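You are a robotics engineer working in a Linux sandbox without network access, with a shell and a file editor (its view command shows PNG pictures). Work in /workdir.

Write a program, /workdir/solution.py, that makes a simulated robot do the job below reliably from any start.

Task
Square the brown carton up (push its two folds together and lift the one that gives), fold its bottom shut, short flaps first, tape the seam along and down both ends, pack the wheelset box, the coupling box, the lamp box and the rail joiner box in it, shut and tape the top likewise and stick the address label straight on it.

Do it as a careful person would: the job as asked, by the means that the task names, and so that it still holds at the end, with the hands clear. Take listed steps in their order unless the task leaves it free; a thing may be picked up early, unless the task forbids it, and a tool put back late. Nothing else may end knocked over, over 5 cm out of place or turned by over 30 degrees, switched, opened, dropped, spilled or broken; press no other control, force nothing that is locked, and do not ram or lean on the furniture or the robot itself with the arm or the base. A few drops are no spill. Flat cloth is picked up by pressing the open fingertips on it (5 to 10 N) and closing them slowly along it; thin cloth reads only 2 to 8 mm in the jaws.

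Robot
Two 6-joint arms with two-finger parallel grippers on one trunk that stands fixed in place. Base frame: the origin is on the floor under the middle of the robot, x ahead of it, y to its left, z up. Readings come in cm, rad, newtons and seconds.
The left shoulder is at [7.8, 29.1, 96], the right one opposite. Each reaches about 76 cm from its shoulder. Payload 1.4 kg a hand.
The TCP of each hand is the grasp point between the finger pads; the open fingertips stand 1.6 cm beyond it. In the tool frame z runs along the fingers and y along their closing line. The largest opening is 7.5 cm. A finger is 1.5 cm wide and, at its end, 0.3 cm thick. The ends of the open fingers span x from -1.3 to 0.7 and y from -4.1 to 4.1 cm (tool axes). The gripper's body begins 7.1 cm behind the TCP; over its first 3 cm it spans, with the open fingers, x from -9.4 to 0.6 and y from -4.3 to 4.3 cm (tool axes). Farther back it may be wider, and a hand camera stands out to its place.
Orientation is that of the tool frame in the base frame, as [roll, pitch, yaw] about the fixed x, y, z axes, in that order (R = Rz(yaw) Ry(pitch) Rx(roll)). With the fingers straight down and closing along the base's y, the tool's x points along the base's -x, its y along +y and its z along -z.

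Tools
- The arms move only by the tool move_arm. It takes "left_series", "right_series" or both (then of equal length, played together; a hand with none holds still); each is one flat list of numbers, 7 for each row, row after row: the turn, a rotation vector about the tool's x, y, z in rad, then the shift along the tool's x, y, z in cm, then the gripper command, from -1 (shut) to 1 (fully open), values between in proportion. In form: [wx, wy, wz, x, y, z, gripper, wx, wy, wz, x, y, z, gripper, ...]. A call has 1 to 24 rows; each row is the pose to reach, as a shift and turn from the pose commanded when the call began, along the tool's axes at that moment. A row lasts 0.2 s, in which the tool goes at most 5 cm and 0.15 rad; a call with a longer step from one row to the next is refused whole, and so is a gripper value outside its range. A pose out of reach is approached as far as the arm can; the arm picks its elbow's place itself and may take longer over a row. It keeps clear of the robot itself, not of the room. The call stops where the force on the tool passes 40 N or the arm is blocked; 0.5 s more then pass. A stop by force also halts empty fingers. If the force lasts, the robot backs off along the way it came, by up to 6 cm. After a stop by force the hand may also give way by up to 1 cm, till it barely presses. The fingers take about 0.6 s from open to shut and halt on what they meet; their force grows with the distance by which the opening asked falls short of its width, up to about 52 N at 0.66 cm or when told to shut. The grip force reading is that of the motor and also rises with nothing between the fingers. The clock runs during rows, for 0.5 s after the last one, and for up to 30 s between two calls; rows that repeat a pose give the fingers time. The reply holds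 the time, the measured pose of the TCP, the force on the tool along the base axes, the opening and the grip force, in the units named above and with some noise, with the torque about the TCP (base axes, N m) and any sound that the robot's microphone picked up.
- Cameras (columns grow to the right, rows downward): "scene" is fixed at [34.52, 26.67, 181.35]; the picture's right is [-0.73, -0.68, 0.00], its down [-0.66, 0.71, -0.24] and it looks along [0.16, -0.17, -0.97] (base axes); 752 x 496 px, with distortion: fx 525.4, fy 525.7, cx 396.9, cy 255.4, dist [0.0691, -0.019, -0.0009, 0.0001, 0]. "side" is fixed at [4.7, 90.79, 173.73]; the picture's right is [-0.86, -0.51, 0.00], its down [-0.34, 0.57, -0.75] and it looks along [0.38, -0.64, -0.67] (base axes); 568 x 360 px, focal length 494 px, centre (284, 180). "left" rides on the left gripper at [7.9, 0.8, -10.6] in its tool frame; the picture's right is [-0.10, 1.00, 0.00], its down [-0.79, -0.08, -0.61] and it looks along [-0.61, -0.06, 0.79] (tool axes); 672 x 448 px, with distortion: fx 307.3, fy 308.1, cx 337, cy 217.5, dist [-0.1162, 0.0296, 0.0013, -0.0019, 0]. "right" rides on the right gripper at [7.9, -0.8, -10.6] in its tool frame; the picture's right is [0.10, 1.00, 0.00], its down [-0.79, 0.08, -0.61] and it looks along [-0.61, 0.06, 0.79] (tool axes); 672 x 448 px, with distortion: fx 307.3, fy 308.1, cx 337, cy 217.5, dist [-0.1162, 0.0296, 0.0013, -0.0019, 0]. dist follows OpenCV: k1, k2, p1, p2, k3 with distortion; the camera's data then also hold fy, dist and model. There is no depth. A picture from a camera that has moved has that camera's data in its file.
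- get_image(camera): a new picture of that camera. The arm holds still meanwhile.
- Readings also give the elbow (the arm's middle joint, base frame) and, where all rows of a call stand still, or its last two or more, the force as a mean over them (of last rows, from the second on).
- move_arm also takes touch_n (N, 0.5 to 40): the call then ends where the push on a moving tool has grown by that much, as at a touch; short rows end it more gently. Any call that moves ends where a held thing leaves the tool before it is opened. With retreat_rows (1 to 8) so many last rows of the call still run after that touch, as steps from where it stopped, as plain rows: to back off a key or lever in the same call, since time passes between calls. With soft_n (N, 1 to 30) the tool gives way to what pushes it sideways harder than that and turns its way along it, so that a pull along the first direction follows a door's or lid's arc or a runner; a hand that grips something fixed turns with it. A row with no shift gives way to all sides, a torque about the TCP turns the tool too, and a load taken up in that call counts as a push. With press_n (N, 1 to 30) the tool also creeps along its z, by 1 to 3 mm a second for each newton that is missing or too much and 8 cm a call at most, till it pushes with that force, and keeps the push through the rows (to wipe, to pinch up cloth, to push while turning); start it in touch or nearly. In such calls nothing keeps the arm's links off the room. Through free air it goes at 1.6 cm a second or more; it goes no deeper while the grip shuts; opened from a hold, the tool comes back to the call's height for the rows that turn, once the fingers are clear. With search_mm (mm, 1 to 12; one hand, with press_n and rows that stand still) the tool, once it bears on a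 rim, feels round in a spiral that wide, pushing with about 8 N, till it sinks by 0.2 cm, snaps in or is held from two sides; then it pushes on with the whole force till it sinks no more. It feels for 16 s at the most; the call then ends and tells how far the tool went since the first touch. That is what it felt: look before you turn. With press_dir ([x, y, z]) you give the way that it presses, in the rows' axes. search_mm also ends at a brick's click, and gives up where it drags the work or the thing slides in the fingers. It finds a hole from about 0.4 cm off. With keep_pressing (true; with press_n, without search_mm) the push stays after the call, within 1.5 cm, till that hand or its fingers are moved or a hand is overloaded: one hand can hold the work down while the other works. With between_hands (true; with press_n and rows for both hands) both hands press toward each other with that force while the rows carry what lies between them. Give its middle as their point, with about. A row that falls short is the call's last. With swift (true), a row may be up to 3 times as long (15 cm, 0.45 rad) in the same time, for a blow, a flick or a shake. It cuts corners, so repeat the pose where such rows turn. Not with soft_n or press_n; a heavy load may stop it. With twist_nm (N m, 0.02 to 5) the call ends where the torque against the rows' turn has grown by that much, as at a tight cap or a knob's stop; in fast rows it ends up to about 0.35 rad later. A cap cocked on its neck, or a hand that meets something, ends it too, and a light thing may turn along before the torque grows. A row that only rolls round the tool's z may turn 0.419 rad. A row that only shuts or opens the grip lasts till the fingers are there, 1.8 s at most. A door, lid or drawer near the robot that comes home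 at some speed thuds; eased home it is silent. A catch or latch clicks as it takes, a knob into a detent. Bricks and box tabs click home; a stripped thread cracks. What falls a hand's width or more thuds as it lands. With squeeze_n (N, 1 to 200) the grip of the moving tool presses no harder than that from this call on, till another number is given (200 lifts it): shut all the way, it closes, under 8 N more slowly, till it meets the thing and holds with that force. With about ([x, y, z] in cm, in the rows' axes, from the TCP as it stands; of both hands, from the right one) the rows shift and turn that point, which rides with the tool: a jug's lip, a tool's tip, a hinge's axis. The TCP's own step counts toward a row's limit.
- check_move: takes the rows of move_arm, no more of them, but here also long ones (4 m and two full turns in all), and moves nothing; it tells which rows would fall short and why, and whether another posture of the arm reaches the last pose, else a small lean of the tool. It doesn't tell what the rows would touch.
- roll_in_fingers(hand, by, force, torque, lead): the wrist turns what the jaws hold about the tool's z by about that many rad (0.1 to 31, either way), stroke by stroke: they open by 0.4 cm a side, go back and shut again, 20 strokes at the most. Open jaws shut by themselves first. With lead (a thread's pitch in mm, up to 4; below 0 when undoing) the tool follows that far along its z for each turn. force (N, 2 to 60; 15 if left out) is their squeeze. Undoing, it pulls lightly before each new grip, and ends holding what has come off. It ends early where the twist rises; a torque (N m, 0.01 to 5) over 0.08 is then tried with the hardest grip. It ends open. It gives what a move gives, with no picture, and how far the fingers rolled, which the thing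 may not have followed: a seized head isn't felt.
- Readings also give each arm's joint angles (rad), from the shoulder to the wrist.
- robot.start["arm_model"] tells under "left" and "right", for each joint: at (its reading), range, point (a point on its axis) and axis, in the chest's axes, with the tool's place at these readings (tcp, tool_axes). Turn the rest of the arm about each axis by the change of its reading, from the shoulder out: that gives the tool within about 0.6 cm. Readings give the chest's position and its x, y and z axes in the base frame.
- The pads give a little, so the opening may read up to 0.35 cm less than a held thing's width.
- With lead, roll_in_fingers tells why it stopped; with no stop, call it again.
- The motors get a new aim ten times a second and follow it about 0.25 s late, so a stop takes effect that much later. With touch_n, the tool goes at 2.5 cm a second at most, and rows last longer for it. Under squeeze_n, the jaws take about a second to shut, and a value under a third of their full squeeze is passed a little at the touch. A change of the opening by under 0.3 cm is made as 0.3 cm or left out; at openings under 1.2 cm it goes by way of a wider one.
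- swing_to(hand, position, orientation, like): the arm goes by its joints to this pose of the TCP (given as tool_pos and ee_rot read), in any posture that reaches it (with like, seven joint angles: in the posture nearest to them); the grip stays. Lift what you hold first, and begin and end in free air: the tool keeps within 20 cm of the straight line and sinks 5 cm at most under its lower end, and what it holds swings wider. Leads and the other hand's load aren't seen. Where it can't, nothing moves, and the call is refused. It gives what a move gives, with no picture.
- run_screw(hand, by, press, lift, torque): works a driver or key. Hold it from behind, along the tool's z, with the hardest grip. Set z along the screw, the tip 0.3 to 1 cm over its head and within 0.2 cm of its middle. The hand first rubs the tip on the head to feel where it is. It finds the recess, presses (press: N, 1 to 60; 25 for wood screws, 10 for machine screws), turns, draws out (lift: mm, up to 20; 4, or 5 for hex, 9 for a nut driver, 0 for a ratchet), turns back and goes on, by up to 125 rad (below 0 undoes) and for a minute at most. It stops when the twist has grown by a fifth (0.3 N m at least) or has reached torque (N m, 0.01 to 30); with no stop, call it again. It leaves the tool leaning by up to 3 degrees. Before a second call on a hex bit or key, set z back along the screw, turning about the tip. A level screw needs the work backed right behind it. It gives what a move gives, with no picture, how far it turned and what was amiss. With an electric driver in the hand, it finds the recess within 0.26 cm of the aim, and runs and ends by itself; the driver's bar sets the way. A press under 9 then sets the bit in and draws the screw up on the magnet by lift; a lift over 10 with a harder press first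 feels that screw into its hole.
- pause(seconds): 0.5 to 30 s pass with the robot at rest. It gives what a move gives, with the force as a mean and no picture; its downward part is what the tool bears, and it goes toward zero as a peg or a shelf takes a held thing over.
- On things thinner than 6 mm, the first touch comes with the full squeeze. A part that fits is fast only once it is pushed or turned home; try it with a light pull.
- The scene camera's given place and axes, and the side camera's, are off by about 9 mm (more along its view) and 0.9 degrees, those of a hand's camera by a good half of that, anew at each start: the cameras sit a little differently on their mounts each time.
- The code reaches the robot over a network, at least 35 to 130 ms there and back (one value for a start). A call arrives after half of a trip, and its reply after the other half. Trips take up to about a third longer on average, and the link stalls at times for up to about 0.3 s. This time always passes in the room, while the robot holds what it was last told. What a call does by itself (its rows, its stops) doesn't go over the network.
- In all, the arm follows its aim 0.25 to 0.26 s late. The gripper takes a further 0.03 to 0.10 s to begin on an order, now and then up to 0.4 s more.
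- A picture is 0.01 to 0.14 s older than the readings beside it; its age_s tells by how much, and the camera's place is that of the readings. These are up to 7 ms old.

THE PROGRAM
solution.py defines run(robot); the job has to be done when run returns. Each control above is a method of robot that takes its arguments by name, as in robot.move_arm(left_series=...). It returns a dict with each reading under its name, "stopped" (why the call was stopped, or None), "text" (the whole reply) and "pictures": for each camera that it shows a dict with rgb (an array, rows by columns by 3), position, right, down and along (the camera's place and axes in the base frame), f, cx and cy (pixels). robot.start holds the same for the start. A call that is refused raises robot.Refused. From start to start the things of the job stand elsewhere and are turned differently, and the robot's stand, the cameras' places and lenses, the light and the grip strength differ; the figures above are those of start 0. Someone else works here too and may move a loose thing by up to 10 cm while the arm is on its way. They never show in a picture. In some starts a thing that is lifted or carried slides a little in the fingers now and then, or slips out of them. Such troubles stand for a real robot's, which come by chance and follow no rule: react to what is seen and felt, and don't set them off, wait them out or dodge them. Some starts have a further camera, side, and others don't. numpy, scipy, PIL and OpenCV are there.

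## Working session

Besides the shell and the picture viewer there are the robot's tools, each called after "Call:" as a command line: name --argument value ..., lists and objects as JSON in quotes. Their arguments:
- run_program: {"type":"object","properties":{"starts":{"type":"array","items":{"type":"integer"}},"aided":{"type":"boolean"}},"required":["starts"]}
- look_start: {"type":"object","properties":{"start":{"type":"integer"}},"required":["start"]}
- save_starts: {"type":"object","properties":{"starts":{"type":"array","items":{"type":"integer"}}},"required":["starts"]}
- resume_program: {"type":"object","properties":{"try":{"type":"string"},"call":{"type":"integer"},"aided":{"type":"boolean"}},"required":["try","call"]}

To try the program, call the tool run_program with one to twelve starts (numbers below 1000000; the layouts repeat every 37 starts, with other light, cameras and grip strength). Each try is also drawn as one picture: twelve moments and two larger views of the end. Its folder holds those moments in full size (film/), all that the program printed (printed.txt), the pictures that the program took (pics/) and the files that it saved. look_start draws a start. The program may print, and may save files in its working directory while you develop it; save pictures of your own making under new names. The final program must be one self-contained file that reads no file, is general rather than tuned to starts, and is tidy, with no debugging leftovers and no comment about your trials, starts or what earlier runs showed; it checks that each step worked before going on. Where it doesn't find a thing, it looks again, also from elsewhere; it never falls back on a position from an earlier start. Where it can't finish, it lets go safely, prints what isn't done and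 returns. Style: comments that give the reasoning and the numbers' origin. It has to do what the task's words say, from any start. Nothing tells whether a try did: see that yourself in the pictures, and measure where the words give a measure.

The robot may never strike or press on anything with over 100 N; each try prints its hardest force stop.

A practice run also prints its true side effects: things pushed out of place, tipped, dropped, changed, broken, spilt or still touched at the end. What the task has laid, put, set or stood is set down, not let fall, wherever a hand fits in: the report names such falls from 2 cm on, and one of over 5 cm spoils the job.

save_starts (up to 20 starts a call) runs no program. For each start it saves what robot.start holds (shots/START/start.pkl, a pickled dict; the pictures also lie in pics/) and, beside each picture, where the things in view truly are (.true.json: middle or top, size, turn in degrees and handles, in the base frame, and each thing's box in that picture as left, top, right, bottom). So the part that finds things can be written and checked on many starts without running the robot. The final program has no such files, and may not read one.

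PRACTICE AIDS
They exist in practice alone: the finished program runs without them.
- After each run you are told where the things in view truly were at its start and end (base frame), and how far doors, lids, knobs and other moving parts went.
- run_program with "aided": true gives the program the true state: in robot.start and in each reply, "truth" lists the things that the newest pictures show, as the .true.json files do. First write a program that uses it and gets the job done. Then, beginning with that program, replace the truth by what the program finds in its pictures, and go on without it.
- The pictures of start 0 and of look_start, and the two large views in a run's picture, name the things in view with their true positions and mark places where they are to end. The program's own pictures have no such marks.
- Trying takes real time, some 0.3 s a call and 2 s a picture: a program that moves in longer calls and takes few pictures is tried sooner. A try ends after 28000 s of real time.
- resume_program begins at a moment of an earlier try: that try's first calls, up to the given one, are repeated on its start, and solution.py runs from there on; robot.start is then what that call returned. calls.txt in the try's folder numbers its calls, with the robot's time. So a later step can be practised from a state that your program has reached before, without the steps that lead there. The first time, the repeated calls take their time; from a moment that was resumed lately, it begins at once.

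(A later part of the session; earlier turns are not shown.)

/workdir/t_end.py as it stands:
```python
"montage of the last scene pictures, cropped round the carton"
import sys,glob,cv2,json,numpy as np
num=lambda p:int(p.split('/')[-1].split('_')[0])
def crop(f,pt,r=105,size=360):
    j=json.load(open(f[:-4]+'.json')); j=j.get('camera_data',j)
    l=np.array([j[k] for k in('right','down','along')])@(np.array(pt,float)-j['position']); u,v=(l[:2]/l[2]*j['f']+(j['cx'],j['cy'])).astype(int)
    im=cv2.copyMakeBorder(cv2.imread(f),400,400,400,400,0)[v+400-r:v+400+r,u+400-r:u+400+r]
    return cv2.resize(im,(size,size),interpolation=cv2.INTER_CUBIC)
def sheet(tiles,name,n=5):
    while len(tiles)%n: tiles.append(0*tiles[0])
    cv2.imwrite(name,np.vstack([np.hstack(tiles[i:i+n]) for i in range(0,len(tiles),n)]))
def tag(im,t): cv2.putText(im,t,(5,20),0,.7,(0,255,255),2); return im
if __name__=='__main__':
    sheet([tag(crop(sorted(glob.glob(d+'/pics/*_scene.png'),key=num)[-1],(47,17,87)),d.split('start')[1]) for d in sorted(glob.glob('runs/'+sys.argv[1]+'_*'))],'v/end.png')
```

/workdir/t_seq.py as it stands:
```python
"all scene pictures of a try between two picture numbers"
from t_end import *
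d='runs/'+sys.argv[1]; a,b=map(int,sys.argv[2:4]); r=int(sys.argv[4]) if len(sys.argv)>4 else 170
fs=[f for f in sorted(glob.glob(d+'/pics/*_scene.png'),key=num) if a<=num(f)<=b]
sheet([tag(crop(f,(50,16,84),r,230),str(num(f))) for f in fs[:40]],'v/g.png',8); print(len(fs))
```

```bash
cd /workdir; sed -n 560,1000p src/f_job.py
```

```text
        best = goals(self.rig.choose(self.left, product((0, -15, -30), (30, 40, 50, 58)), goals, ("gun", "card")))
        return best if self.rig.ease(self.left, best, ("gun", "card")) > -0.5 else None

    def topple_gun(self, gun):
        """Tips a gun that stands on edge onto its plate. Gives whether that can be done."""
        rim, side = gun.at(HUB) + (ROLL_RADIUS - 1.5) * Z, gun.R[:, 2] * (1, 1, 0)
        goals = self.reach_out([rim + 7 * side + 6 * Z, rim + 7 * side, rim - 5 * side, rim + 6 * Z], 0)
        if goals:
            self.rig.travel({self.left: goals[0]})
            self.rig.go(self.left, *goals[1:], step=0.8)
        return bool(goals)

    def drag_gun(self, gun):
        """Draws a lying gun past the carton and nearer, with the fingertips bearing on its
        roll; they shut on the knob there, if it is uppermost. Gives whether that can be done."""
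        rig, hand = self.rig, self.left
        top = gun.at(HUB) + 2.7 * Z
        clear = self.gun_park.p[1] - 15 - gun.at(GUN_CORNERS)[:, 1].min()
        end = vec(self.front + 9, top[1] + clear, top[2])
        goals = length(end - top) > 6 and self.reach_out(
            [top + 4 * Z, top, top + (-4, max(clear, 0), 0), end, end + 5 * Z], 5.5)
        if goals:
            rig.travel({hand: goals[0]})
            lower = rig.feel({hand: goals[1]._replace(push=-10 * Z)}) * Z
            rig.grip(hand, 0, squeeze_n=200)
            rig.obstacles["gun"] = gun_blocks(gun._replace(p=gun.p + end - top))
            rig.go(hand, *[Goal(goal.p - lower, goal.R, -10 * Z) for goal in goals[2:4]], step=1)
            rig.go(hand, goals[3]._replace(p=goals[3].p - lower), goals[4])
        return bool(goals)

    # -- Squaring -------------------------------------------------------------------------

    def lying_spot(self):
        """Where the hands get at the short flaps of the lying carton with their cameras
        between trunk and bench: far out, but short of the card, 35 cm behind the front."""
        return Place(vec(min(51.5, self.front + 20.5), np.clip(self.board_edge + 29, 20, 27), BENCH), -6)

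    def flat_spot(self):
        """The right fingertip needs 4 cm between its fold and the board. If that puts the
        carton far to the left, it has to lie nearer for the right arm to reach."""
        x, y, _ = self.lying_spot().p
        more = max(self.board_edge + 29 - y, 0)
        return Place(vec(min(x, 51.5 - more), y + more, BENCH), min(more, 5) - 6)

    def drag_flat(self, target):
        """Slides the flat carton with a fingertip on each of its upper walls."""
        def tip(style, place, height, force=0):
            x, y, azimuth, tilt = style
            R = aim(azimuth, tilt)
            return Goal(place.at(x, y, height) - 0.6 * R[:, 0], R, -force * Z, 0)

        styles = {hand: self.rig.choose(
            hand, [(x, y, azimuth, tilt) for tilt in (15, 30, 45) for x in (0, -4)],
            lambda style: [tip(style, place, height) for place in (self.places["flat carton"], target)
                           for height in (1, 5)], without=("flat carton",))
            for hand, y, azimuth in ((self.left, 5, -10), (self.right, -19, 40))}

        def tips(place, height, force=0):
            return {hand: tip(style, place, height, force) for hand, style in styles.items()}

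        flat = self.reach_for("flat carton", partial(tips, height=5), "scene")
        stations = tips(flat, 1.3), tips(flat, 0.9, 6), tips(target, 0.9, 6), tips(target, 1.3), tips(target, 5)
        self.rig.move({hand: [goals[hand] for goals in stations] for hand in styles}, step=1)
        self.note("flat carton", target)
        self.search("flat carton")

    def square(self):
        if self.carton is None:
            self.open_flat()
        elif self.carton.shear < -15:   # farther back, a fingertip on top would only press it down
            self.raise_again()
        self.lean_over()
        self.see_carton("shear")
        if abs(self.carton.shear) > 12:
            raise Snag("the carton doesn't stay square")

    def open_flat(self):
        """The right fingertip has to bear on its fold at the height of the crease, about a
        centimetre above where it bears on the bench; only then do the two layers part.
        Lower, the carton is lifted shut; higher, the fingertip slips over it."""
        height = 0.95
        for _ in range(8):
            if self.places["flat carton"].differs(self.flat_spot(), 2, 4):
                self.drag_flat(self.flat_spot())
            change = self.raise_wall(height)
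            if not change:
                return
            height += change
            self.search("flat carton")
        raise Snag("the flat carton doesn't open")

    def raise_wall(self, height):
        """Pushes the folds together and lifts the right one till its wall is upright; the
        left fingertip stands on the bench as a stop. If the carton stays flat, it gives how
        much higher the next try should be."""
        rig, left, right = self.rig, self.left, self.right
        wall = 2 * HALF_X

        def beside(flat, up=2.2):
            return {left: as_stop(flat, 1.5, up),
                    right: Goal(flat.at(0.3, -HALF_Y - wall - 1.5, up), flat.R @ LIFTING_POSE, gap=0)}

        def squeeze(*stations):
            """Lifts and pushes; gives how far apart the folds then are."""
            rig.move({left: [Goal(stop, left.goal.R, -0.6 * force * along - 6 * Z) for _, force in stations],
                      right: [Goal(start + up * Z, flat.R @ LIFTING_POSE, force * along) for up, force in stations]},
                     step=0.5)
            return length(right.tip - left.tip)

        def let_go(change):
            rig.move({hand: [Goal(hand.tip - hand.goal.R[:, 2], hand.goal.R), goal]
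                      for hand, goal in beside(flat, 4).items()})
            return change

        flat = self.reach_for("flat carton", beside, "scene")
        along = flat.R @ Y
        rig.move({hand: [goal._replace(push=-4 * Z)] for hand, goal in beside(flat, 0.2).items()}, step=0.5)
        rig.go(left, Goal(left.tip, left.goal.R, -6 * Z))
        rig.settle(right, Goal(right.tip + height * Z, right.goal.R), within=0.07)
        rig.shift(right, 3.6 * along, step=0.5)
        stop, start = left.tip, right.tip
        flat_length = squeeze((1, 4), (2.5, 4))
        # The creases give at 10 to 16 N.
        if flat_length < 2 * HALF_Y + wall - 1.5 or squeeze((2.5, 10), (2.5, 19)) < flat_length - 2.5:
            return let_go(-0.2)
        squeeze((2.5, 12))
        arc = self.fold_arc(flat, start)
        rig.go(right, arc(20), arc(35), step=1)
        # With the wall raised by 35 degrees, the folds are 1.6 cm closer than when flat;
        # the harder push adds 0.5 cm to that in the readings.
        closer = flat_length - length(right.tip - left.tip)
        if not 1.1 < closer < 3.5:
            rig.go(right, arc(15), Goal(start, flat.R @ LIFTING_POSE, along * 2), step=1)
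            return let_go(0.16 if closer < 2 else -0.12)
        del rig.obstacles["flat carton"]
        self.swing_up(Place(start + along * (wall + HALF_Y + 0.3) - flat.R @ X * 0.3, flat.yaw), stop, arc, 45)
        return 0

    def fold_arc(self, flat, start):
        """The right hand's goal for any angle of the wall, given where it would be at none."""
        def arc(high_pose, angle):
            # The creases push back with 8 N at first and 4 N at last. Only a harder push,
            # aimed toward the other fold, keeps the lower wall on the bench.
            push = rx(-0.7 * angle) @ Y * np.interp(angle, (35, 70), (12, 7))
            return Goal(start - 0.5 * Z + flat.R @ vec(0, 1 - cos(angle), sin(angle)) * 2 * HALF_X,
                        flat.R @ blend(LIFTING_POSE, high_pose, (angle - 20) / 60), flat.R @ push)

        poses = [rz(5) @ ry(-a) @ rx(b) @ aim(0, 0) for a, b in ((32, 32), (38, 37), (44, 42))]
        return partial(arc, self.rig.choose(self.right, poses, lambda pose: [arc(pose, a) for a in (50, 90)],
                                            without=("flat carton", "carton")))

    def swing_up(self, flat, stop, arc, begin):
        rig, left, right = self.rig, self.left, self.right
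        self.note_carton(Carton(flat, True, False))
        # The stop has to make way for the left wall. Friction on the bench takes over.
        bear, along = flat.R @ vec(0, 2, -11), flat.R @ Y
        rig.go(right, *[arc(a) for a in range(begin, 80, 10)], arc(82)._replace(push=bear), step=1.2)
        rig.go(left, Goal(stop + 0.5 * Z + along, left.goal.R), Goal(stop + 3 * Z + 4 * along, left.goal.R))
        rig.go(right, arc(90)._replace(push=bear), step=1.2)

    def raise_again(self):
        """The fold of a tube that has sprung back is only known to a centimetre, so it is
        caught between the open fingers: one lies on the upper wall and the other pushes."""
        rig, left, right = self.rig, self.left, self.right

        def stop_at(twist, *station):
            goal = as_stop(self.carton.lower_wall(), *station)
            return goal._replace(R=twist @ goal.R)

        # Springing back, it slides to the left and may turn, so the hands' poses are suited
        # to where it is, and the stop pushes it back first.
        twist = rig.choose(left, [rz(-a) @ ry(-b) for a in (0, 15, 30) for b in (0, 10, 20, -10)],
                           lambda twist: [stop_at(twist, 2, up) for up in (0, 3)], without=("carton",), enough=0.5)
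        place = self.approach(lambda place: {left: stop_at(twist, 2, 2.2)})
        back = max(self.carton.lower_wall().p[1] - self.flat_spot().p[1] - 2, 0)
        rig.go(left, stop_at(twist, 2, 0.3), stop_at(twist, -back, 0.3), stop_at(twist, -back, 0, 6), step=0.5)
        stop = left.tip
        rig.go(left, Goal(stop, left.goal.R, place.R @ vec(0, -2, -6)))
        self.note_carton(self.carton._replace(place=Place(place.at(0, -back, 0), place.yaw)).mended(self.look()))
        flat, begin = self.carton.lower_wall(), int(90 + self.carton.shear)
        # Opened by 3 cm, the slanted fingertips have their middle 1.5 cm inside the fold and
        # 0.7 cm below it. They are sent 0.5 cm lower, which the springy tube gives way to.
        plain = self.fold_arc(flat, flat.at(0.3, -HALF_Y - 2 * HALF_X + 1.2, -0.2))

        def arc(twist, angle):
            return plain(angle)._replace(R=twist @ plain(angle).R, gap=3)

        def catch(twist):
            goal = arc(twist, begin)._replace(push=NOTHING)
            return goal._replace(p=goal.p + flat.R @ vec(0, -3, 3.5)), goal

        twist = rig.choose(right, [rz(-a) @ ry(-b) for b in (0, 10) for a in (0, 10, 20)],
                           lambda twist: [*catch(twist), arc(twist, 90)], without=("carton",), enough=0.5)
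        rig.travel({right: catch(twist)[0]})
        rig.go(right, catch(twist)[1], step=0.7)
        self.swing_up(flat, stop, partial(arc, twist), begin)

    def lean_over(self):
        """The creases spring back by about 50 degrees. So the carton is leant 45 degrees
        past square by a fingertip on its upper wall, and kept so while they creep."""
        rig, left, right = self.rig, self.left, self.right
        place, begin = self.carton.place, int(90 + self.carton.shear)
        pose = place.R @ ry(-25) @ aim(-90, 20, 90)
        # The creases of the lower wall lie one card up, and the fingertip two more above that.
        pivot = self.carton.lower_wall().at(0, -2, 2 * CARD)

        def on_top(angle, radius):
            return Goal(pivot + place.R @ vec(0, -cos(angle), sin(angle)) * radius, pose, gap=0)

        top = on_top(begin, 2 * HALF_X)
        rig.travel({left: top._replace(p=top.p + 3 * Z)})
        # The wall gives by under 0.2 cm; it is dragged by a fingertip sent 0.6 cm into it.
        pivot += (0.3 - rig.feel({left: top._replace(p=top.p + 0.3 * Z, push=-5 * Z)}, give=0.23)) * Z
        if length(right.tip - place.p) < 20:
            rig.shift(right, 1.5 * Z - place.R @ Y * 3)
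        rig.go(left, *[on_top(a, 13.9) for a in range(begin, 125, 10)], on_top(130, 14.1), on_top(136, 14.1), step=1.2)
        rig.pause(10)
        rig.go(left, *[on_top(a, 14.3) for a in (130, 120, 110, 100, 88)], on_top(88, 18), step=1.2)
        self.note_carton(self.carton._replace(shear=0))

    # -- Turning --------------------------------------------------------------------------

    def tumble(self, grip, radius, after):
        """A quarter turn, near side up. The carton is pinched between two fingertips on its
        end walls, at grip (x and z), off its centre of mass toward the side that is to come
        up. Lifted by radius, it swings round under its own weight; it is set down as after.
        """
        after = after.grounded()
        end = Place(after.place.at(grip[1], 0, -grip[0]), after.place.yaw)
        # Swinging, the far side reaches out by the radius, which must stay short of the card.
        # The hands sag by 0.4 cm, and the carton creeps down in the pinch by up to 1 cm.
        high = Place(vec(min(end.p[0] - 2, 61 - radius), end.p[1], BENCH + radius + 2.2), end.yaw)

        def path(place):
            start = Place(place.at(grip[0], 0, grip[1]), place.yaw)
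            return [start, Place(start.p + (high.p - start.p) * (0.4, 0.15, 0.5), start.yaw), high,
                    Place(end.p + end.R @ vec(-1.5, 0, 1.2), end.yaw), Place(end.p + 0.1 * Z, end.yaw)]

        # 4 N hold the carton's 1 N with room to spare, and still let it swing.
        self.attitudes = [after, self.carton._replace(place=after.place).grounded()]
        self.carry(path, 4)
        self.note_carton(after)
        self.see_carton()
        if self.carton.lying != after.lying:
            raise Snag("the carton has swung back")

    def bring(self, spot, distance=3, angle=8):
        """Slides the carton to a spot, unless it is about there."""
        target = self.carton._replace(place=spot).grounded()
        # The lying tube would buckle in a firm pinch halfway up its walls.
        lower, force = (4, 3) if target.lying else (0, 6)
        if self.carton.place.differs(target.place, distance, angle):
            self.carry(lambda start: [Place(p - lower * Z, yaw) for p, yaw in (start, target.place)], force)
            self.note_carton(target)
            self.see_carton(*() if target.foot_shut else ["shear"])

    def carry(self, path, force):
        """Pinches the end walls and takes the line between the fingertips along a path,
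        which is a function of the carton's place."""
        rig = self.rig

        def touch(hand, style, axis, half, force=0):
            azimuth, tilt = style
            R = aim(axis.yaw / 2 - hand.side * azimuth, tilt, 90 * hand.side)
            # The corner on the camera's side is the one that touches.
            return Goal(axis.at(0, hand.side * half, 0) - 0.7 * R[:, 0], R, axis.R @ Y * -hand.side * force, 0)

        styles = {hand: rig.choose(hand, [(first - less, tilt) for tilt in (70, 62, 54) for less in (0, 8, 16)],
                                   lambda style: [touch(hand, style, axis, half) for axis in path(self.carton.place)
                                                  for half in (END, END + 3)], without=("carton",))
                  for hand, first in ((self.left, 65), (self.right, 72))}

        def pinch(axis, half, force=0):
            return {hand: touch(hand, style, axis, half, force) for hand, style in styles.items()}

        def follow(stations):
            rig.move({hand: [goals[hand] for goals in stations] for hand in styles}, step=1)

        axes = path(self.approach(lambda place: pinch(path(place)[0], END + 3)))
        half = END - rig.feel(pinch(axes[0], END, force), before=0.9, beyond=1.3, stride=0.3, give=0.4)
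        follow([pinch(axis, half, force) for axis in axes[1:3]])
        if axes[3:]:
            rig.pause(2)   # for the swing to die down
            follow([pinch(axis, half, force) for axis in axes[3:]])
        follow([pinch(axes[-1], half + away) for away in (1, 3.5)])

    def work_spot(self, least_y=14, from_board=16.5, from_feeder=35):
        """The right hand passes over the boxes, but not over a feeder at the board's near end."""
        label = self.places["label"].p
        if label[0] < self.places["board"].p[0]:
            least_y = max(least_y, label[1] + from_feeder)
        return Place(vec(np.clip(self.front + 10, 45, 48), max(least_y, self.board_edge + from_board), 0), WORK_YAW)

    def closing_spot(self):
        """The work spot, or as much farther off as the right wrist needs to roll the far flap in."""
        (x, y, _), height = self.work_spot().p, self.carton.place.p[2]
        spots = [Place(vec(min(x + out, 48), y + left, height), WORK_YAW)
                 for out, left in ((0, 0), (1.5, 0), (3, 0), (3, 2), (3, 4))]
        return self.rig.choose(self.right, spots, lambda spot: [self.on_corner(spot, 1, 70, 82)],
                               without=("carton",), enough=0.5)

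    def standing_spot(self):
        """Where the carton is stood up; the right wrist can't follow it round to the working yaw."""
        return Place(self.work_spot(from_board=13.5, from_feeder=29).p - X, -6)

    def packing_spot(self):
        """Farther left, to leave room for handing the boxes over."""
        return self.work_spot(25, 28)._replace(yaw=-16)

    def stand_up(self):
        """The open tube would shear in a pinch, so each hand grips a short flap. The wrists
        pitch through only half the turn; then they take a new grip, one after the other."""
        if not self.carton.lying:
            return
        rig = self.rig

        def on_flap(hand, start, spot, grip, turned, up=0.7, out=0, gap=None):
            """A grip is how far across the flap it is, and the tilt it would have at no turn."""
            across, tilt = grip
            middle = start.p + (spot.p - start.p) * min(turned / 45, 1)
            middle[2] = BENCH + OPEN * sin(turned) + (MID_X + CARD / 2) * cos(turned) + up
            R = rz(start.yaw + (spot.yaw - start.yaw) * turned / 90) @ ry(turned)
            return Goal(middle + R @ vec(2.6 - OPEN - out, hand.side * MID_Y, across), R @ aim(0, tilt), gap=gap)

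        def easiest(spot, grips, stations):
            """The best grip for each hand, and the ease of the one that is worse off."""
            def goals(hand, grip):
                return [on_flap(hand, self.carton.place, spot, grip, *station) for station in stations]

            best = {hand: rig.choose(hand, grips, partial(goals, hand), without=("carton",)) for hand in rig.hands}
            return best, min(rig.ease(hand, goals(hand, grip), without=("carton",)) for hand, grip in best.items())

        # Low on the flap at first, for the fingers' slanted backs to clear the upper flap.
        # Tilted by 76 degrees, a hand's camera needs more room in front of the bench.
        def first_grips(spot):
            tilts = [72, 68, 65, 62] + [76] * int(self.carton.place.p[0] < self.front + 16)
            return easiest(spot, [(-4.8, tilt) for tilt in tilts], ((0, 0, 3.5), (0, 0), (45,)))

        def second_grips(spot):
            return easiest(spot, [(across, tilt) for across in (1, -2) for tilt in range(108, 145, 5)],
                           ((45,), (90,), (90, 0.2, 3)))

        spot = self.standing_spot()
        spots = [Place(spot.p + X * x, spot.yaw + yaw) for x in (1, -1) for yaw in (-6, 0, 6)]
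        spot = max(spots, key=lambda spot: min(second_grips(spot)[1], 0.7))
        if first_grips(spot)[1] < 0.15:
            self.bring(self.lying_spot(), 0)
        if self.carton.shear < -6:
            self.square()
        first, second = first_grips(spot)[0], second_grips(spot)[0]
        start = self.approach(lambda place: {
            hand: on_flap(hand, place, spot, grip, 0, 8, 4.5, 4.5) for hand, grip in first.items()})

        def together(grips, *stations, **options):
            rig.move({hand: [on_flap(hand, start, spot, grip, *station) for station in stations]
                      for hand, grip in grips.items()}, **options)

        together(first, (0, 0, 3.5), (0, 0))
        for hand in rig.hands:
            self.grip_card(hand)
        self.attitudes = [self.carton._replace(place=spot, lying=lying).grounded() for lying in (True, False)]
        together(first, *[(turned,) for turned in (0, 15, 30, 45)], step=1.2)
        for hand, grip in second.items():
            rig.grip(hand, 2)
            together({hand: grip}, (45,))
            self.grip_card(hand)
        together(second, (60,), (75,), (90,), (90, 0.2), step=1.2)
        self.note_carton(self.carton._replace(place=spot, lying=False))
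        together(second, (90, 0.2, 0, 3), (90, 0.2, 0, 3))
        rig.move({hand: [Goal(hand.goal.p - 6 * hand.goal.R[:, 2], hand.goal.R)] for hand in rig.hands})
        self.see_carton("shear")
        if self.carton.lying:
            raise Snag("the carton has fallen back")

    def grip_card(self, hand):
        self.rig.grip(hand, 0, squeeze_n=200)
        if hand.width < 0.12:
            raise Snag("the fingers missed the flap")

    def turn_over(self):
        """Two more quarter turns. The open flaps draw the centre of mass 1.1 cm their way."""
        spot = self.packing_spot()
        spot.p[1] = min(spot.p[1], 26)   # farther left, the hand would come down on the gun
        if not self.carton.foot_shut:
            self.tumble((-4, -1.1), np.hypot(OPEN - 1.1, MID_X + 4), Carton(spot, True, True))
        if self.carton.lying:
            self.tumble((-3.4, 0), np.hypot(SHUT + 3.4, MID_X), Carton(spot, False, True))

    # -- Folding --------------------------------------------------------------------------

    def fold_short_flaps(self):
        """A push on one flap would slide the light carton, so each is first creased while
        the other hand backs the opposite wall. They spring back by two fifths of their
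        deepest fold, so both are then pushed as far into the carton as they go."""
        for hand in self.rig.hands:
            if getattr(self.carton, hand.name) < 30:
                self.push_short_flaps([hand], 84)
        self.push_short_flaps(self.rig.hands, 134)
        if min(self.carton.left, self.carton.right) < 62:
            raise Snag("a short flap stands up again")

    def push_short_flaps(self, pushers, deepest):
        if self.carton.foot_shut:
            # Far to the left, the left wrist can't follow a carton that is turned so much.
            spot = self.closing_spot()
            self.bring(spot._replace(yaw=np.interp(spot.p[1], (17, 24), (WORK_YAW, -9))))
        else:
            self.bring(self.standing_spot(), 4, 16)   # sliding may shear the open tube
        rig = self.rig
        begin = {hand: getattr(self.carton, hand.name) for hand in pushers}
        fingers = hand_points(0)
        fingers = fingers[fingers[:, 2] > -8] + 0.3 * X

        def on_flap(hand, style, place, angle, force=5.5, off=0):
            if hand in pushers:
                # A crease yields at about 30 N cm, 27 degrees from where it rests.
                angle, radius = max(angle, begin[hand]), np.interp(angle, (40, 60), (5, 5.6))
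                force = min(force, 0.2 * (angle - begin[hand]))
            else:
                angle, radius, force = 0, -1.5, min(force, 0.2 * angle) * cos(angle)
            azimuth, roll, x = style
            R = aim(-hand.side * azimuth, np.interp(angle, (60, 134), (60, 34)), hand.side * roll)
            inward = -hand.side * Y
            outward, normal = inward * sin(angle) + Z * cos(angle), Z * sin(angle) - inward * cos(angle)
            points = fingers @ R.T
            stands_off = -(points @ normal)[points @ outward + radius < FLAP].min()
            tip = (vec(x, hand.side * MID_Y, SHORT_HINGE) + outward * radius
                   + normal * (stands_off + CARD / 2 + off) + 0.3 * R[:, 0])
            return Goal(place.at(*tip), place.R @ R, place.R @ -normal * force, 0)

        # Only these slants keep the hand between the long flaps and off the end wall.
        styles = {hand: rig.choose(hand, [(54, 50, 0), (50, 45, 0.3), (46, 48, 0.2)],
                                   lambda style: [on_flap(hand, style, self.carton.place, a, off=off)
                                                  for a, off in ((0, 3), (70, 3), (90, 0), (deepest, 0))],
                                   without=("carton",))
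                  for hand in rig.hands}
        place = self.approach(lambda place: {hand: on_flap(hand, styles[hand], place, 0, off=3) for hand in rig.hands})

        def fold(stations, step):
            rig.move({hand: [on_flap(hand, styles[hand], place, *station) for station in stations]
```

```bash
cd /workdir; python3 - <<'E'
from t_end import *
d='runs/112_start1050'
pics=[f for f in sorted(glob.glob(d+'/pics/*.png'),key=num) if num(f)>0]; k=0; out=[]
for l in open(d+'/calls.txt'):
    w=l.split()
    if w[3]=='get_image': out.append((w[0],w[1],pics[k].split('/')[-1][:-4])); k+=1
print(out)
E
python3 t_seq.py 112_start1050 8 60 190
```

```text
[('3', '5.0', '003_scene'), ('6', '17.7', '007_scene'), ('9', '20.9', '010_scene'), ('12', '23.7', '013_scene'), ('15', '30.6', '017_left'), ('16', '30.9', '018_right'), ('19', '37.4', '022_left'), ('20', '38.0', '023_right'), ('23', '44.7', '027_left'), ('24', '45.1', '028_right'), ('27', '48.7', '031_left'), ('28', '49.1', '032_right'), ('32', '70.1', '038_left'), ('40', '89.2', '049_scene'), ('44', '102.0', '055_scene'), ('47', '111.4', '059_scene'), ('63', '142.2', '079_scene'), ('74', '164.2', '092_scene'), ('77', '172.6', '095_scene'), ('81', '185.1', '100_scene'), ('84', '194.5', '103_scene'), ('111', '253.3', '133_scene'), ('115', '267.5', '138_scene'), ('131', '301.7', '156_scene'), ('134', '314.0', '159_scene'), ('140', '331.3', '166_scene'), ('143', '341.4', '169_scene'), ('149', '358.9', '175_scene'), ('152', '369.6', '178_scene'), ('159', '389.8', '186_scene'), ('162', '400.4', '189_scene'), ('174', '418.6', '201_scene'), ('177', '430.0', '204_scene'), ('192', '463.9', '220_scene'), ('194', '470.7', '222_scene'), ('205', '492.8', '233_scene'), ('207', '499.8', '235_left'), ('211', '505.1', '239_left'), ('212',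 '505.9', '240_left'), ('214', '511.8', '242_scene'), ('216', '517.2', '244_scene'), ('218', '523.5', '246_left'), ('236', '551.9', '265_scene'), ('238', '553.5', '267_scene'), ('245', '560.4', '274_scene'), ('248', '569.1', '277_left'), ('276', '627.2', '307_scene'), ('279', '635.8', '310_scene'), ('292', '659.8', '323_scene'), ('295', '670.0', '326_scene'), ('308', '691.9', '339_scene'), ('310', '698.6', '341_right'), ('323', '718.8', '354_scene'), ('326', '727.5', '357_left'), ('331', '736.7', '362_scene'), ('341', '750.7', '372_left'), ('343', '755.9', '374_scene'), ('345', '760.2', '376_right'), ('358', '781.0', '389_scene'), ('361', '790.8', '392_left'), ('367', '804.2', '398_scene'), ('377', '818.2', '408_left'), ('379', '822.4', '410_scene'), ('381', '827.4', '412_right'), ('394', '848.0', '425_scene'), ('397', '857.1', '428_left'), ('402', '866.3', '433_scene'), ('412', '880.4', '443_left'), ('414', '886.0', '445_scene'), ('416', '890.7', '447_right'), ('429', '911.7', '460_scene'), ('432', '920.5', '463_left'), ('438', '934.7', '469_scene'), ('448', '949.0', '479_left'), ('450', '952.8', '481_scene'), ('453', '962.8', '484_scene'), ('464', '981.7', '495_scene'), ('467', '990.5', '498_scene'), ('473', '1008.0', '504_scene'), ('476', '1017.9', '507_scene'), ('482', '1036.0', '513_scene'), ('485', '1046.5', '516_scene'), ('492', '1066.4', '523_scene'), ('495', '1077.1', '526_scene'), ('510', '1109.5', '541_scene'), ('512', '1116.5', '543_scene'), ('523', '1138.5', '554_scene'), ('525', '1145.3', '556_left'), ('529', '1150.9', '560_left'), ('530', '1151.8', '561_left'), ('532', '1157.3', '563_scene'), ('534', '1162.1', '565_scene'), ('536', '1168.2', '567_left'), ('555', '1196.8', '586_scene'), ('557', '1198.5', '588_scene'), ('564', '1205.3', '595_scene'), ('567',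 '1212.6', '598_left'), ('594', '1269.4', '626_scene'), ('596', '1272.8', '628_left'), ('603', '1289.0', '635_scene'), ('608', '1301.2', '640_scene'), ('610', '1303.5', '642_scene'), ('624', '1325.8', '656_scene'), ('644', '1386.0', '676_scene'), ('645', '1386.8', '677_scene')]
5
```

View /workdir/v/g.png

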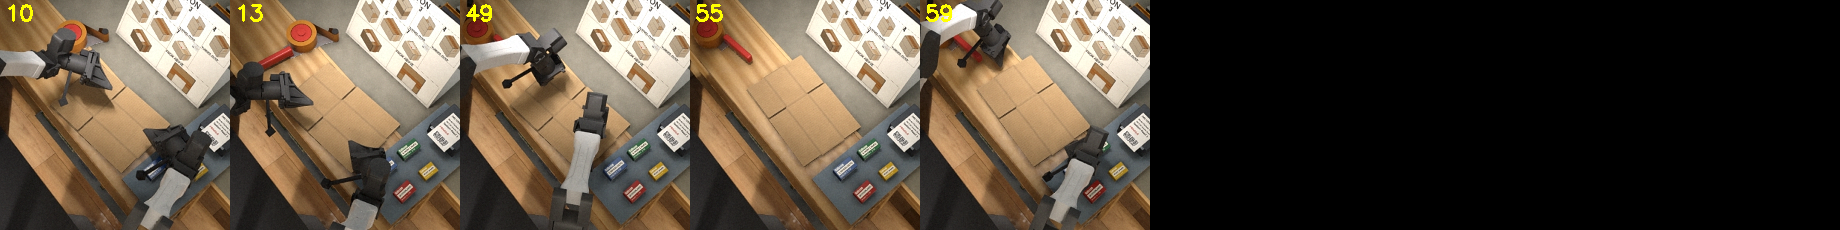

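```bash
cd /workdir; python3 t_seq.py 112_start1050 59 340 190
```

```text
31
```

View /workdir/v/g.png

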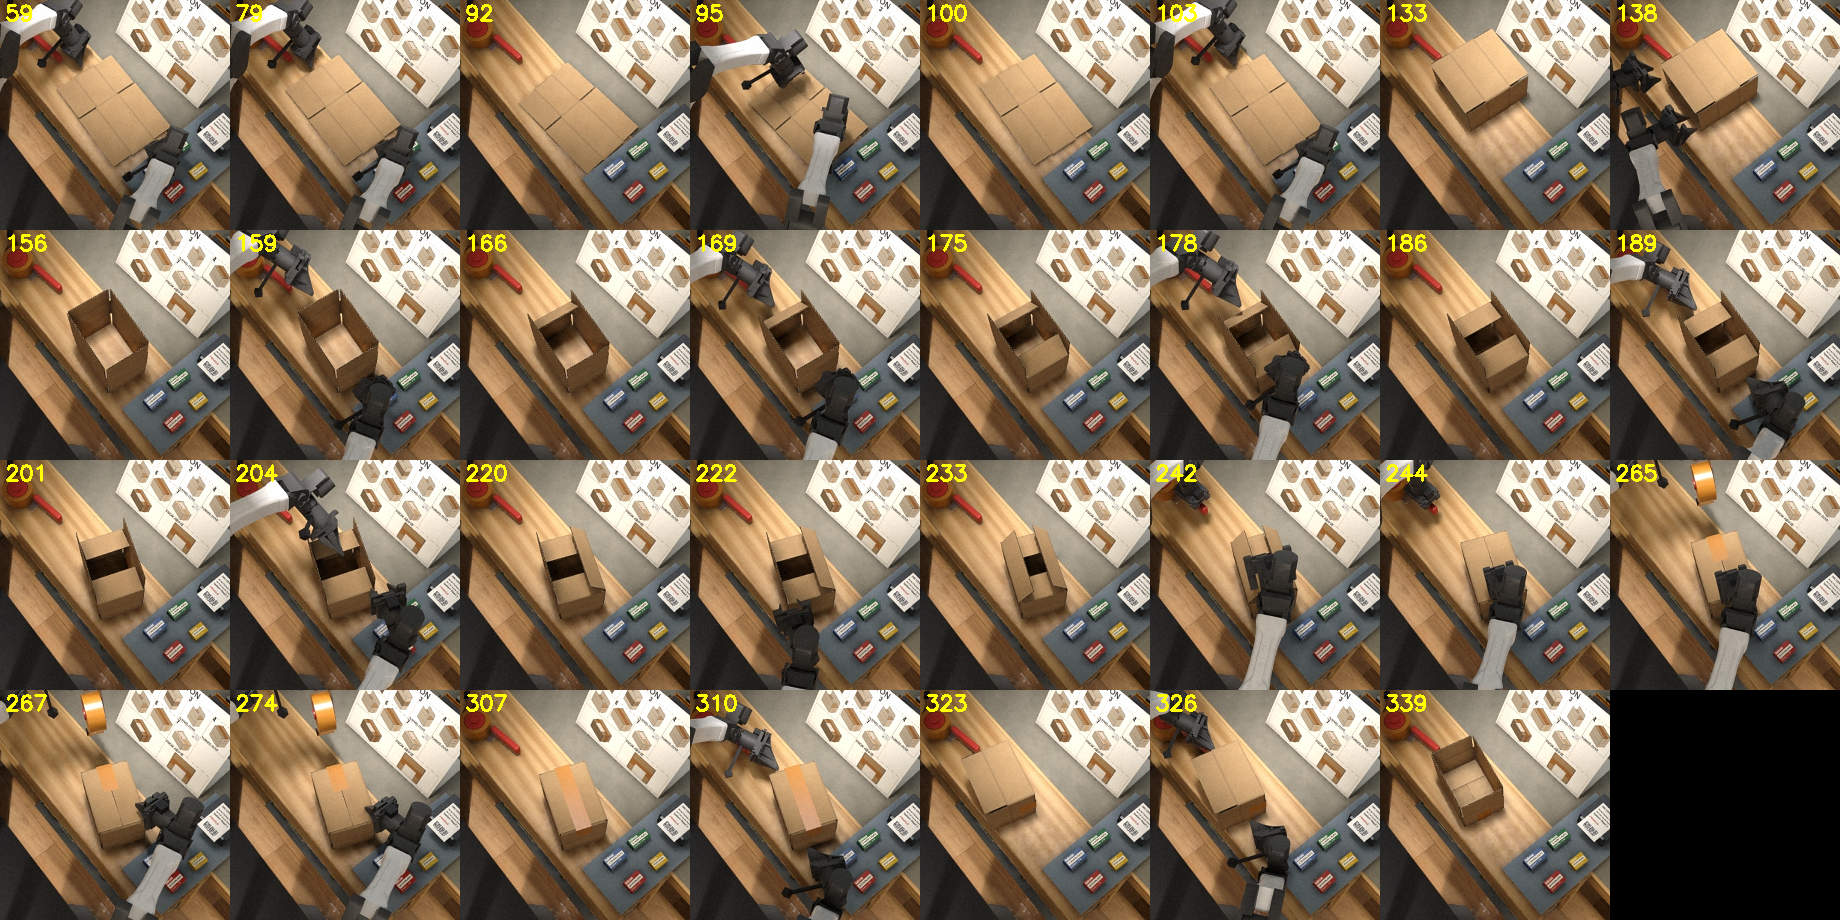

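```bash
cd /workdir; sed -n 44,75p runs/112_start1050/calls.txt | tr '\n' ';'; echo; sed -n 1,285p src/c_rig.py
```

```text
44 102.0 s get_image;45 106.7 s move_arm;46 111.3 s move_arm;47 111.4 s get_image;48 113.5 s move_arm;49 114.3 s move_arm;50 115.4 s move_arm;51 116.2 s move_arm;52 117.0 s move_arm;53 119.2 s move_arm;54 121.0 s move_arm;55 122.8 s move_arm;56 124.0 s move_arm;57 125.9 s move_arm;58 127.7 s move_arm;59 130.0 s move_arm;60 134.2 s move_arm;61 137.5 s move_arm;62 142.1 s move_arm;63 142.2 s get_image;64 144.5 s move_arm;65 145.3 s move_arm;66 146.4 s move_arm;67 147.2 s move_arm;68 149.4 s move_arm;69 151.4 s move_arm;70 153.2 s move_arm;71 156.7 s move_arm;72 159.9 s move_arm;73 164.1 s move_arm;74 164.2 s get_image;75 168.1 s move_arm;


# ---------------------------------------------------------------------------------------
# Moving the hands
# ---------------------------------------------------------------------------------------

WIDE = 7.5          # the largest opening
NOTHING = vec(0, 0, 0)

# A waypoint: where the hand's working point is to be, the tool's axes, the force that the
# point is to exert there, and the opening (None leaves it as it is).
Goal = namedtuple("Goal", "p R push gap", defaults=(NOTHING, None))


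class Hand:
    def __init__(self, name, side):
        self.name, self.side = name, side
        self.arm = Arm(side)      # as it truly is, once it has been calibrated
        self.nominal = Arm(side)  # as the robot takes it to be
        self.gap = WIDE           # the opening last asked for
        self.point = NOTHING      # the working point, in the tool's axes from the fingertips
        self.source = None        # where it took a box from
        self.take(None, (), None)

    def take(self, name, cargo, refuge, weight=(NOTHING, NOTHING)):
        """Cargo is the thing as balls; the refuge a goal where it is out of the way."""
        self.holds, self.cargo, self.refuge, self.weight = name, cargo, refuge, weight

    def let_go(self):
        self.take(None, (), None)
        self.work_with(NOTHING)

    def read(self, reply):
        R = Rotation.from_euler("xyz", reply[self.name + "_ee_rot"]).as_matrix()
        self.reading = vec(*reply[self.name + "_tool_pos"]) + TIP * R[:, 2], R
        self.joints = self.nominal.inverse(*self.reading)[0]
        self.tip, self.R = self.arm.forward(self.joints)[:2]
        self.width = reply[self.name + "_gripper_width"]

    def correct(self, errors):
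        self.arm = Arm(self.side, errors)
        self.tip, self.R = self.arm.forward(self.joints)[:2]
        self.goal = Goal(self.p, self.R)

    @property
    def p(self):
        """Where the working point is, by the readings."""
        return self.tip + self.R @ self.point

    def restart(self):
        """The robot takes the measured pose as its new command after a stop."""
        self.command = self.reading
        self.goal = Goal(self.p, self.R)

    def recover_command(self):
        """A hand that was bearing on something springs away after a stop, so its reading
        was not its command. In free air the two agree, but for some millimetres."""
        p, R = self.command_for(Goal(self.p, self.R))
        if length(p - self.command[0]) > 0.6 or length(rotvec(R.T @ self.command[1])) > 0.035:
            self.command, self.goal = (p, R), Goal(self.p, self.R)

    def joints_for(self, goal):
        return self.arm.inverse(goal.p - goal.R @ self.point, goal.R)

    def work_with(self, point):
        self.goal = self.goal._replace(p=self.goal.p + self.goal.R @ (point - self.point))
        self.point = point

    def command_for(self, goal):
        joints, room = self.joints_for(goal)
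        if room < -0.15:
            raise Snag(f"the {self.name} hand can't reach {goal.p.round()}")
        return self.nominal.forward(self.arm.brace(joints, [self.weight, (self.point, -goal.push)]))[:2]

    def bulk(self, joints, gap=None):
        return self.arm.bulk(joints, self.gap if gap is None else gap, self.cargo)

    def eases(self, goals, blocks, cargo=()):
        """For a table of goals: 1 where the arm has 8 degrees of room in its joints and 1.5 cm
        of air; less as it gets tight, below 0 where it doesn't work."""
        joints, room = self.joints_for(goals)
        ease = np.minimum(np.degrees(room) / 8, 1)
        for some in np.array_split(np.flatnonzero(ease > -1), len(ease) // 150 + 1):
            middles, radii = self.arm.bulk(joints[some], goals.gap, cargo)
            ease[some] = np.minimum(ease[some], (distances(middles, blocks) - radii[:, None]).min((1, 2)) / 1.5)
        return ease

    def covers(self):
        """Blocks that stand for this arm where it may hide something from a camera."""
        links = self.arm.forward(self.joints)[2]
        upper = np.linspace(self.arm.turret, links[0], 5)
        parts = [((-4.4, 0, -11), (5.5, 5.5, 3)), ((-4.4, 0, -18), (3.6, 3.6, 4)),
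                 ((5.5, 0, -13.2), (5.2, 2, 2))]
        for y in (-self.width / 2 - 0.5, self.width / 2 + 0.5):
            parts += [((-1.5, y, -1.5), (2.5, 0.7, 1.7)), ((-3.5, y, -5.5), (4.5, 1.5, 2.5))]
        return ([Block(self.tip + self.R @ middle, self.R, vec(*half)) for middle, half in parts]
                + [Block(p, LEVEL, vec(3.8, 3.8, 3.8)) for p in (*links, *upper)])


class Rig:
    """The two arms, and what they have to keep clear of."""

    def __init__(self, robot):
        self.robot = robot
        self.left, self.right = self.hands = Hand("left", 1), Hand("right", -1)
        self.obstacles = {}
        self.heard = Counter()
        self.read(robot.start)
        for hand in self.hands:
            hand.restart()

    def read(self, reply):
        for hand in self.hands:
            hand.read(reply)
        for sounds in re.findall(r"heard: (.*)", reply["text"]):
            self.heard.update(re.findall(r"\w+", sounds))

    def other(self, hand):
        return self.right if hand is self.left else self.left

    def blocks(self, without=()):
        return [b for name, group in self.obstacles.items() if name not in without for b in group]

    def pause(self, seconds):
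        self.read(self.robot.pause(seconds=seconds))

    def send(self, goals, **options):
        """Plays one row for each goal."""
        rows = {hand: [] for hand in goals}
        last = {hand: hand.command for hand in goals}
        for step in zip(*goals.values()):
            ahead = {hand: hand.command_for(goal) for hand, goal in zip(goals, step)}
            # Bracing can lengthen a row beyond the 5 cm and 0.15 rad allowed.
            parts = max(int(max(length(ahead[h][0] - last[h][0]) / 4.6,
                                length(rotvec(last[h][1].T @ ahead[h][1])) / 0.145)) + 1 for h in goals)
            for hand, goal in zip(goals, step):
                (p0, R0), (p1, R1) = last[hand], ahead[hand]
                rows[hand] += [(p0 + (p1 - p0) * share, blend(R0, R1, share), goal)
                               for share in np.arange(1, parts + 1) / parts]
            last = ahead
        for first in range(0, len(next(iter(rows.values()))), 24):
            series = {}
            for hand in goals:
                p0, R0 = hand.command
                series[hand.name + "_series"] = [
                    float(number) for p, R, goal in rows[hand][first:first + 24]
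                    for number in (*rotvec(R0.T @ R), *((p - TIP * R[:, 2] - p0) @ R0 + TIP * Z),
                                   np.clip(2 * goal.gap / WIDE - 1, -1, 1))]
            reply = self.robot.move_arm(**series, **options)
            self.read(reply)
            for hand in goals:
                p, R, hand.goal = rows[hand][first:first + 24][-1]
                hand.command, hand.gap = (p, R), hand.goal.gap
            if reply["stopped"]:
                for hand in self.hands:
                    hand.restart()
                raise Snag("a move was stopped: " + reply["stopped"][:60])
            short = [hand for hand in goals if re.search(
                rf"^{hand.name}.*(out of reach|would meet)", reply["text"], re.MULTILINE)]
            for hand in short:
                hand.restart()
            if short:
                raise Snag(f"the {short[0].name} hand fell short of its pose")

    def move(self, paths, step=1.5, **options):
        """Takes the hands together through their goals, along straight lines of step cm a row."""
        goals = {hand: [hand.goal._replace(gap=hand.gap)] for hand in paths}
        for targets in zip(*paths.values()):
            starts = [goals[hand][-1] for hand in paths]
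            # The force changes by 3 N a row at the most, so that it doesn't come as a blow.
            count = max(int(max(length(b.p - a.p) / step, length(b.push - a.push) / 3,
                                length(rotvec(a.R.T @ b.R)) / min(0.08 * step, 0.13))) + 1
                        for a, b in zip(starts, targets))
            for hand, a, b in zip(paths, starts, targets):
                gap = a.gap if b.gap is None else b.gap
                goals[hand] += [Goal(a.p + (b.p - a.p) * share, blend(a.R, b.R, share),
                                     a.push + (b.push - a.push) * share, a.gap + (gap - a.gap) * share)
                                for share in np.arange(1, count + 1) / count]
        self.send({hand: rows[1:] for hand, rows in goals.items()}, **options)

    def go(self, hand, *goals, **options):
        self.move({hand: goals}, **options)

    def shift(self, hand, *offsets, **options):
        """Moves the hand by these offsets from its last goal, and lets its push go."""
        p, R = hand.goal[:2]
        self.go(hand, *[Goal(p + offset, R) for offset in offsets], **options)

    def grip(self, hand, gap, **options):
        self.send({hand: [hand.goal._replace(gap=gap)] * 3}, **options)

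    def settle(self, hand, goal, within=0.1):
        """Goes to a goal in free air and takes out what the joints' friction leaves over."""
        self.go(hand, goal, step=1)
        for _ in range(2):
            if length(goal.p - hand.p) > within:
                self.go(hand, goal._replace(p=hand.goal.p + 0.8 * (goal.p - hand.p)))

    def feel(self, goals, before=1.0, beyond=2.0, stride=0.4, give=np.inf):
        """Edges the hands along their pushes till they meet something near their goals, and
        leaves them bearing on it. Gives how much farther off it was, averaged over the hands.

        The force reading is swamped by friction, but a hand that stops following is plain.
        If the push then takes it on by more than give, only a joint had stuck.
        """
        ways = {hand: goal.push / length(goal.push) for hand, goal in goals.items()}

        def at(depth):
            return {hand: [goal._replace(p=goal.p + ways[hand] * depth, push=NOTHING)]
                    for hand, goal in goals.items()}

        def reached():
            return np.mean([(hand.p - goal.p) @ ways[hand] for hand, goal in goals.items()])

        # The run-up turns the joints' friction the way it will act from here on.
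        self.move({hand: far + at(-before)[hand] for hand, far in at(-before - 1).items()}, step=0.8)
        last = reached()
        lag = np.clip(-before - last, 0, 0.4)
        for depth in np.arange(stride - before, beyond, stride):
            self.move(at(depth))
            if reached() - last < 0.45 * stride:
                halt = reached()
                self.move({hand: [goal._replace(p=goal.p + ways[hand] * (halt + lag))]
                           for hand, goal in goals.items()})
                if reached() - halt < give:
                    return halt + lag
            last = reached()
        raise Snag("nothing was felt where it should be")

    def travel(self, goals):
        """Takes the hands to their goals, one after the other, clear of everything known."""
        if not self.try_travel(goals):
            raise Snag("there is no way for " + " and ".join(
                f"the {hand.name} hand to {goal.p.round()}" for hand, goal in goals.items()))

    def try_travel(self, goals):
        # 2.5 cm cover the arm's errors and cut corners with ease, 1.2 cm will just do.
        for margin, order in product((2.5, 1.2), permutations(goals)):
            routes = self.routes({hand: goals[hand] for hand in order}, margin)
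            if routes:
                for hand, rows in routes.items():
                    self.send({hand: rows})
                return True
        return False

    def routes(self, goals, margin):
        postures = {hand: hand.joints for hand in self.hands}
        routes = {}
        for hand, goal in goals.items():
            gap = hand.gap if goal.gap is None else goal.gap
            end, room = hand.joints_for(goal)
            if room < -0.04:
                return None
            other = self.other(hand).bulk(postures[self.other(hand)])
            # The robot itself stops an arm that comes within 1 cm of the other one.
            route = air_between(hand.arm.bulk(end, gap), other) > 1 and find_route(
                postures[hand], end, partial(hand.bulk, gap=max(gap, hand.width)), self.blocks(), other, margin)
            if not route:
                return None
            postures[hand] = end
            # Rows as long as a row may be, evenly spaced along the route.
            joints = np.vstack([np.linspace(a, b, 40) for a, b in zip(route, route[1:])])
            tips, axes, _ = hand.arm.forward(joints)
            turns = length(rotvec(np.swapaxes(axes[:-1], 1, 2) @ axes[1:]))
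            way = np.cumsum([0, *np.maximum(length(np.diff(tips, axis=0)) / 4, turns / 0.13) + 1e-9])
            marks = np.linspace(0, way[-1], int(way[-1]) + 2)[1:]
            tips, axes, _ = hand.arm.forward(np.column_stack([np.interp(marks, way, q) for q in joints.T]))
            routes[hand] = [Goal(tip + R @ hand.point, R, NOTHING, gap) for tip, R in zip(tips, axes)]
        return routes

    def ease(self, hand, goals, without=()):
        """How easy the hardest of these goals is. The bench is left to the goals themselves."""
        table = Goal(np.array([g.p for g in goals]), np.array([g.R for g in goals]),
                     gap=hand.gap if goals[0].gap is None else goals[0].gap)
        return hand.eases(table, self.blocks(("bench", *without)), hand.cargo).min()

    def choose(self, hand, styles, goals_of, without=(), enough=1):
        """The first style of doing something that is easy enough for the arm, or else the easiest."""
        best = None, -np.inf
        for style in styles:
            ease = self.ease(hand, goals_of(style), without)
            if ease >= enough:
                return style
            best = max(best, (style, ease), key=lambda pair: pair[1])
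        return best[0]
```

```bash
cd /workdir; cat > solution.py <<'E'
def run(robot):
    print(robot.start['text'])
    for k in ('left_ft_force','right_ft_force','left_tool_pos','right_tool_pos'): print(k, robot.start.get(k))
    robot.get_image(camera='scene'); robot.get_image(camera='left')
E
```

```text
(no output)
```

Call:
resume_program --try "112_start1050" --call 56

```text
start 1050: the program ran to its end; ended at 124 s after 2 calls; force stops 1, the hardest at 40 N; side effects: none; picture: runs/113_start1050/film.png
truly, at the start (base frame, cm): brown carton middle [46.6, 24.4, 80.2], turned -83.0 degrees; wheelset box middle [46.5, -7.6, 83.1], turned 1.0 degrees; brown carton inside top [42.6, 24.0, 87.6], turned -83.0 degrees; coupling box middle [46.6, -17.0, 82.6], turned 3.0 degrees; lamp box middle [56.8, -7.5, 82.8], turned -1.0 degrees; rail joiner box middle [56.7, -16.9, 82.7], turned -1.0 degrees; address label middle [68.6, -12.2, 88.9], turned -89.0 degrees; brown carton front bottom flap middle [38.4, 23.5, 80.2], turned to 0.0 degrees (shut 90.0, open 0.0); spares board middle [57.6, -12.3, 80.7], turned -89.0 degrees; brown carton left bottom flap middle [38.4, 26.8, 80.8], turned to 0.0 degrees (shut 90.0, open 0.0); brown carton back bottom flap middle [40.0, 9.1, 81.1], turned to 0.0 degrees (shut 90.0, open 0.0); brown carton right bottom flap middle [40.8, 5.9, 80.4], turned to -0.0 degrees (shut 90.0, open 0.0); brown carton left wall middle [46.2, 27.7, 80.8], turned to 2.0 degrees (shut 90.0, open 0.0); brown carton back wall middle [48.2, 10.0, 81.1], turned to 178.0 degrees (shut 90.0, open 0.0); brown carton right wall middle [48.6, 6.8, 80.4], turned to 2.0 degrees (shut 90.0, open 0.0); brown carton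 left top flap middle [54.0, 28.5, 80.8], turned to 0.0 degrees (shut 90.0, open 0.0)
truly, at the end (base frame, cm): brown carton middle [50.1, 26.2, 80.2], turned -92.0 degrees; wheelset box middle [46.5, -7.6, 83.1], turned 1.0 degrees; brown carton inside top [46.1, 26.3, 87.6], turned -92.0 degrees; coupling box middle [46.6, -17.0, 82.6], turned 3.0 degrees; lamp box middle [56.8, -7.5, 82.8], turned -1.0 degrees; rail joiner box middle [56.7, -16.9, 82.7], turned -1.0 degrees; address label middle [68.6, -12.2, 88.9], turned -89.0 degrees; brown carton left wall middle [50.2, 29.4, 80.8], turned to 2.0 degrees (shut 90.0, open 0.0); brown carton back wall middle [49.6, 11.7, 81.1], turned to 178.0 degrees (shut 90.0, open 0.0); brown carton right bottom flap middle [41.6, 8.7, 80.4], turned to 0.0 degrees (shut 90.0, open 0.0); brown carton left bottom flap middle [42.4, 29.7, 80.8], turned to 0.0 degrees (shut 90.0, open 0.0); brown carton right top flap middle [57.3, 8.1, 80.4], turned to 0.0 degrees (shut 90.0, open 0.0); brown carton left top flap middle [58.1, 29.1, 80.8], turned to 0.0 degrees (shut 90.0, open 0.0); brown carton back bottom flap middle [41.3, 12.0, 81.1], turned to 0.0 degrees (shut 90.0, open 0.0); brown carton back top flap middle [57.8, 11.4, 81.1], turned to 0.0 degrees (shut 90.0, open 0.0); brown carton front bottom flap middle [41.8, 26.5, 80.2], turned to 0.1 degrees (shut 90.0, open 0.0)
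truly, parts that move: brown carton front bottom flap turns from 90 (shut) to 0 (open) degrees: 0 at the start, 0 to 0.1 on the way, 0.1 at the end; brown carton left bottom flap turns from 90 (shut) to 0 (open) degrees: 0 at the start, 0 to 0 on the way, 0 at the end; brown carton back bottom flap turns from 90 (shut) to 0 (open) degrees: 0 at the start, 0 to 0 on the way, 0 at the end; brown carton right bottom flap turns from 90 (shut) to 0 (open) degrees: -0 at the start, -0 to -0 on the way, 0 at the end; brown carton left wall turns from 90 (shut) to 0 (open) degrees: 2 at the start, 2 to 2 on the way, 2 at the end; brown carton back wall turns from 90 (shut) to 0 (open) degrees: 178 at the start, 178 to 178 on the way, 178 at the end; brown carton right wall turns from 90 (shut) to 0 (open) degrees: 2 at the start, 2 to 2 on the way, 2 at the end; brown carton left top flap turns from 90 (shut) to 0 (open) degrees: 0 at the start, 0 to 0 on the way, 0 at the end
t: 124.0
left_tool_pos: [50.53, 36.89, 81.19]
left_ee_rot: [-2.71, 0.129, -2.939]
left_ft_force: [1.8, 1.3, 1.9]
left_mean force: [1.56, 1.66, 2.0]
left_ft_torque: [0.04, 0.0, 0.0]
left_gripper_width: 0.0
left_grasp_force: 0.0
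left_joint angles: [-0.302, 0.923, 0.0, 1.203, 0.932, 1.129, -0.108]
left_elbow: [28.0, 36.91, 111.9]
right_tool_pos: [49.22, 5.94, 88.47]
right_ee_rot: [2.389, 0.201, 2.89]
right_ft_force: [-0.4, 0.3, -0.8]
right_mean force: [0.16, 0.01, 0.11]
right_ft_torque: [0.01, 0.02, 0.0]
right_gripper_width: 0.0
right_grasp_force: 38.5
right_joint angles: [0.525, 0.763, 0.0, 1.374, 0.321, 1.175, 0.838]
right_elbow: [23.52, -19.8, 115.1]
left joints allow a turn about the tool's z of: [1.92, -2.269]
right joints allow a turn about the tool's z of: [1.222, -2.967]
chest position: [0.01, -0.0, 96.01]
chest axes: [[1.0, 0.0, 0.0], [0.0, 1.0, 0.0], [0.0, 0.0, 1.0]]
stops so far: 1, the hardest at 40 N
left_ft_force [1.8, 1.3, 1.9]
right_ft_force [-0.4, 0.3, -0.8]
left_tool_pos [50.53, 36.89, 81.19]
right_tool_pos [49.22, 5.94, 88.47]
```

```bash
cd /workdir; cp core.py solution.py; ls runs | tail -2
```

```text
112_start1072
113_start1050
```

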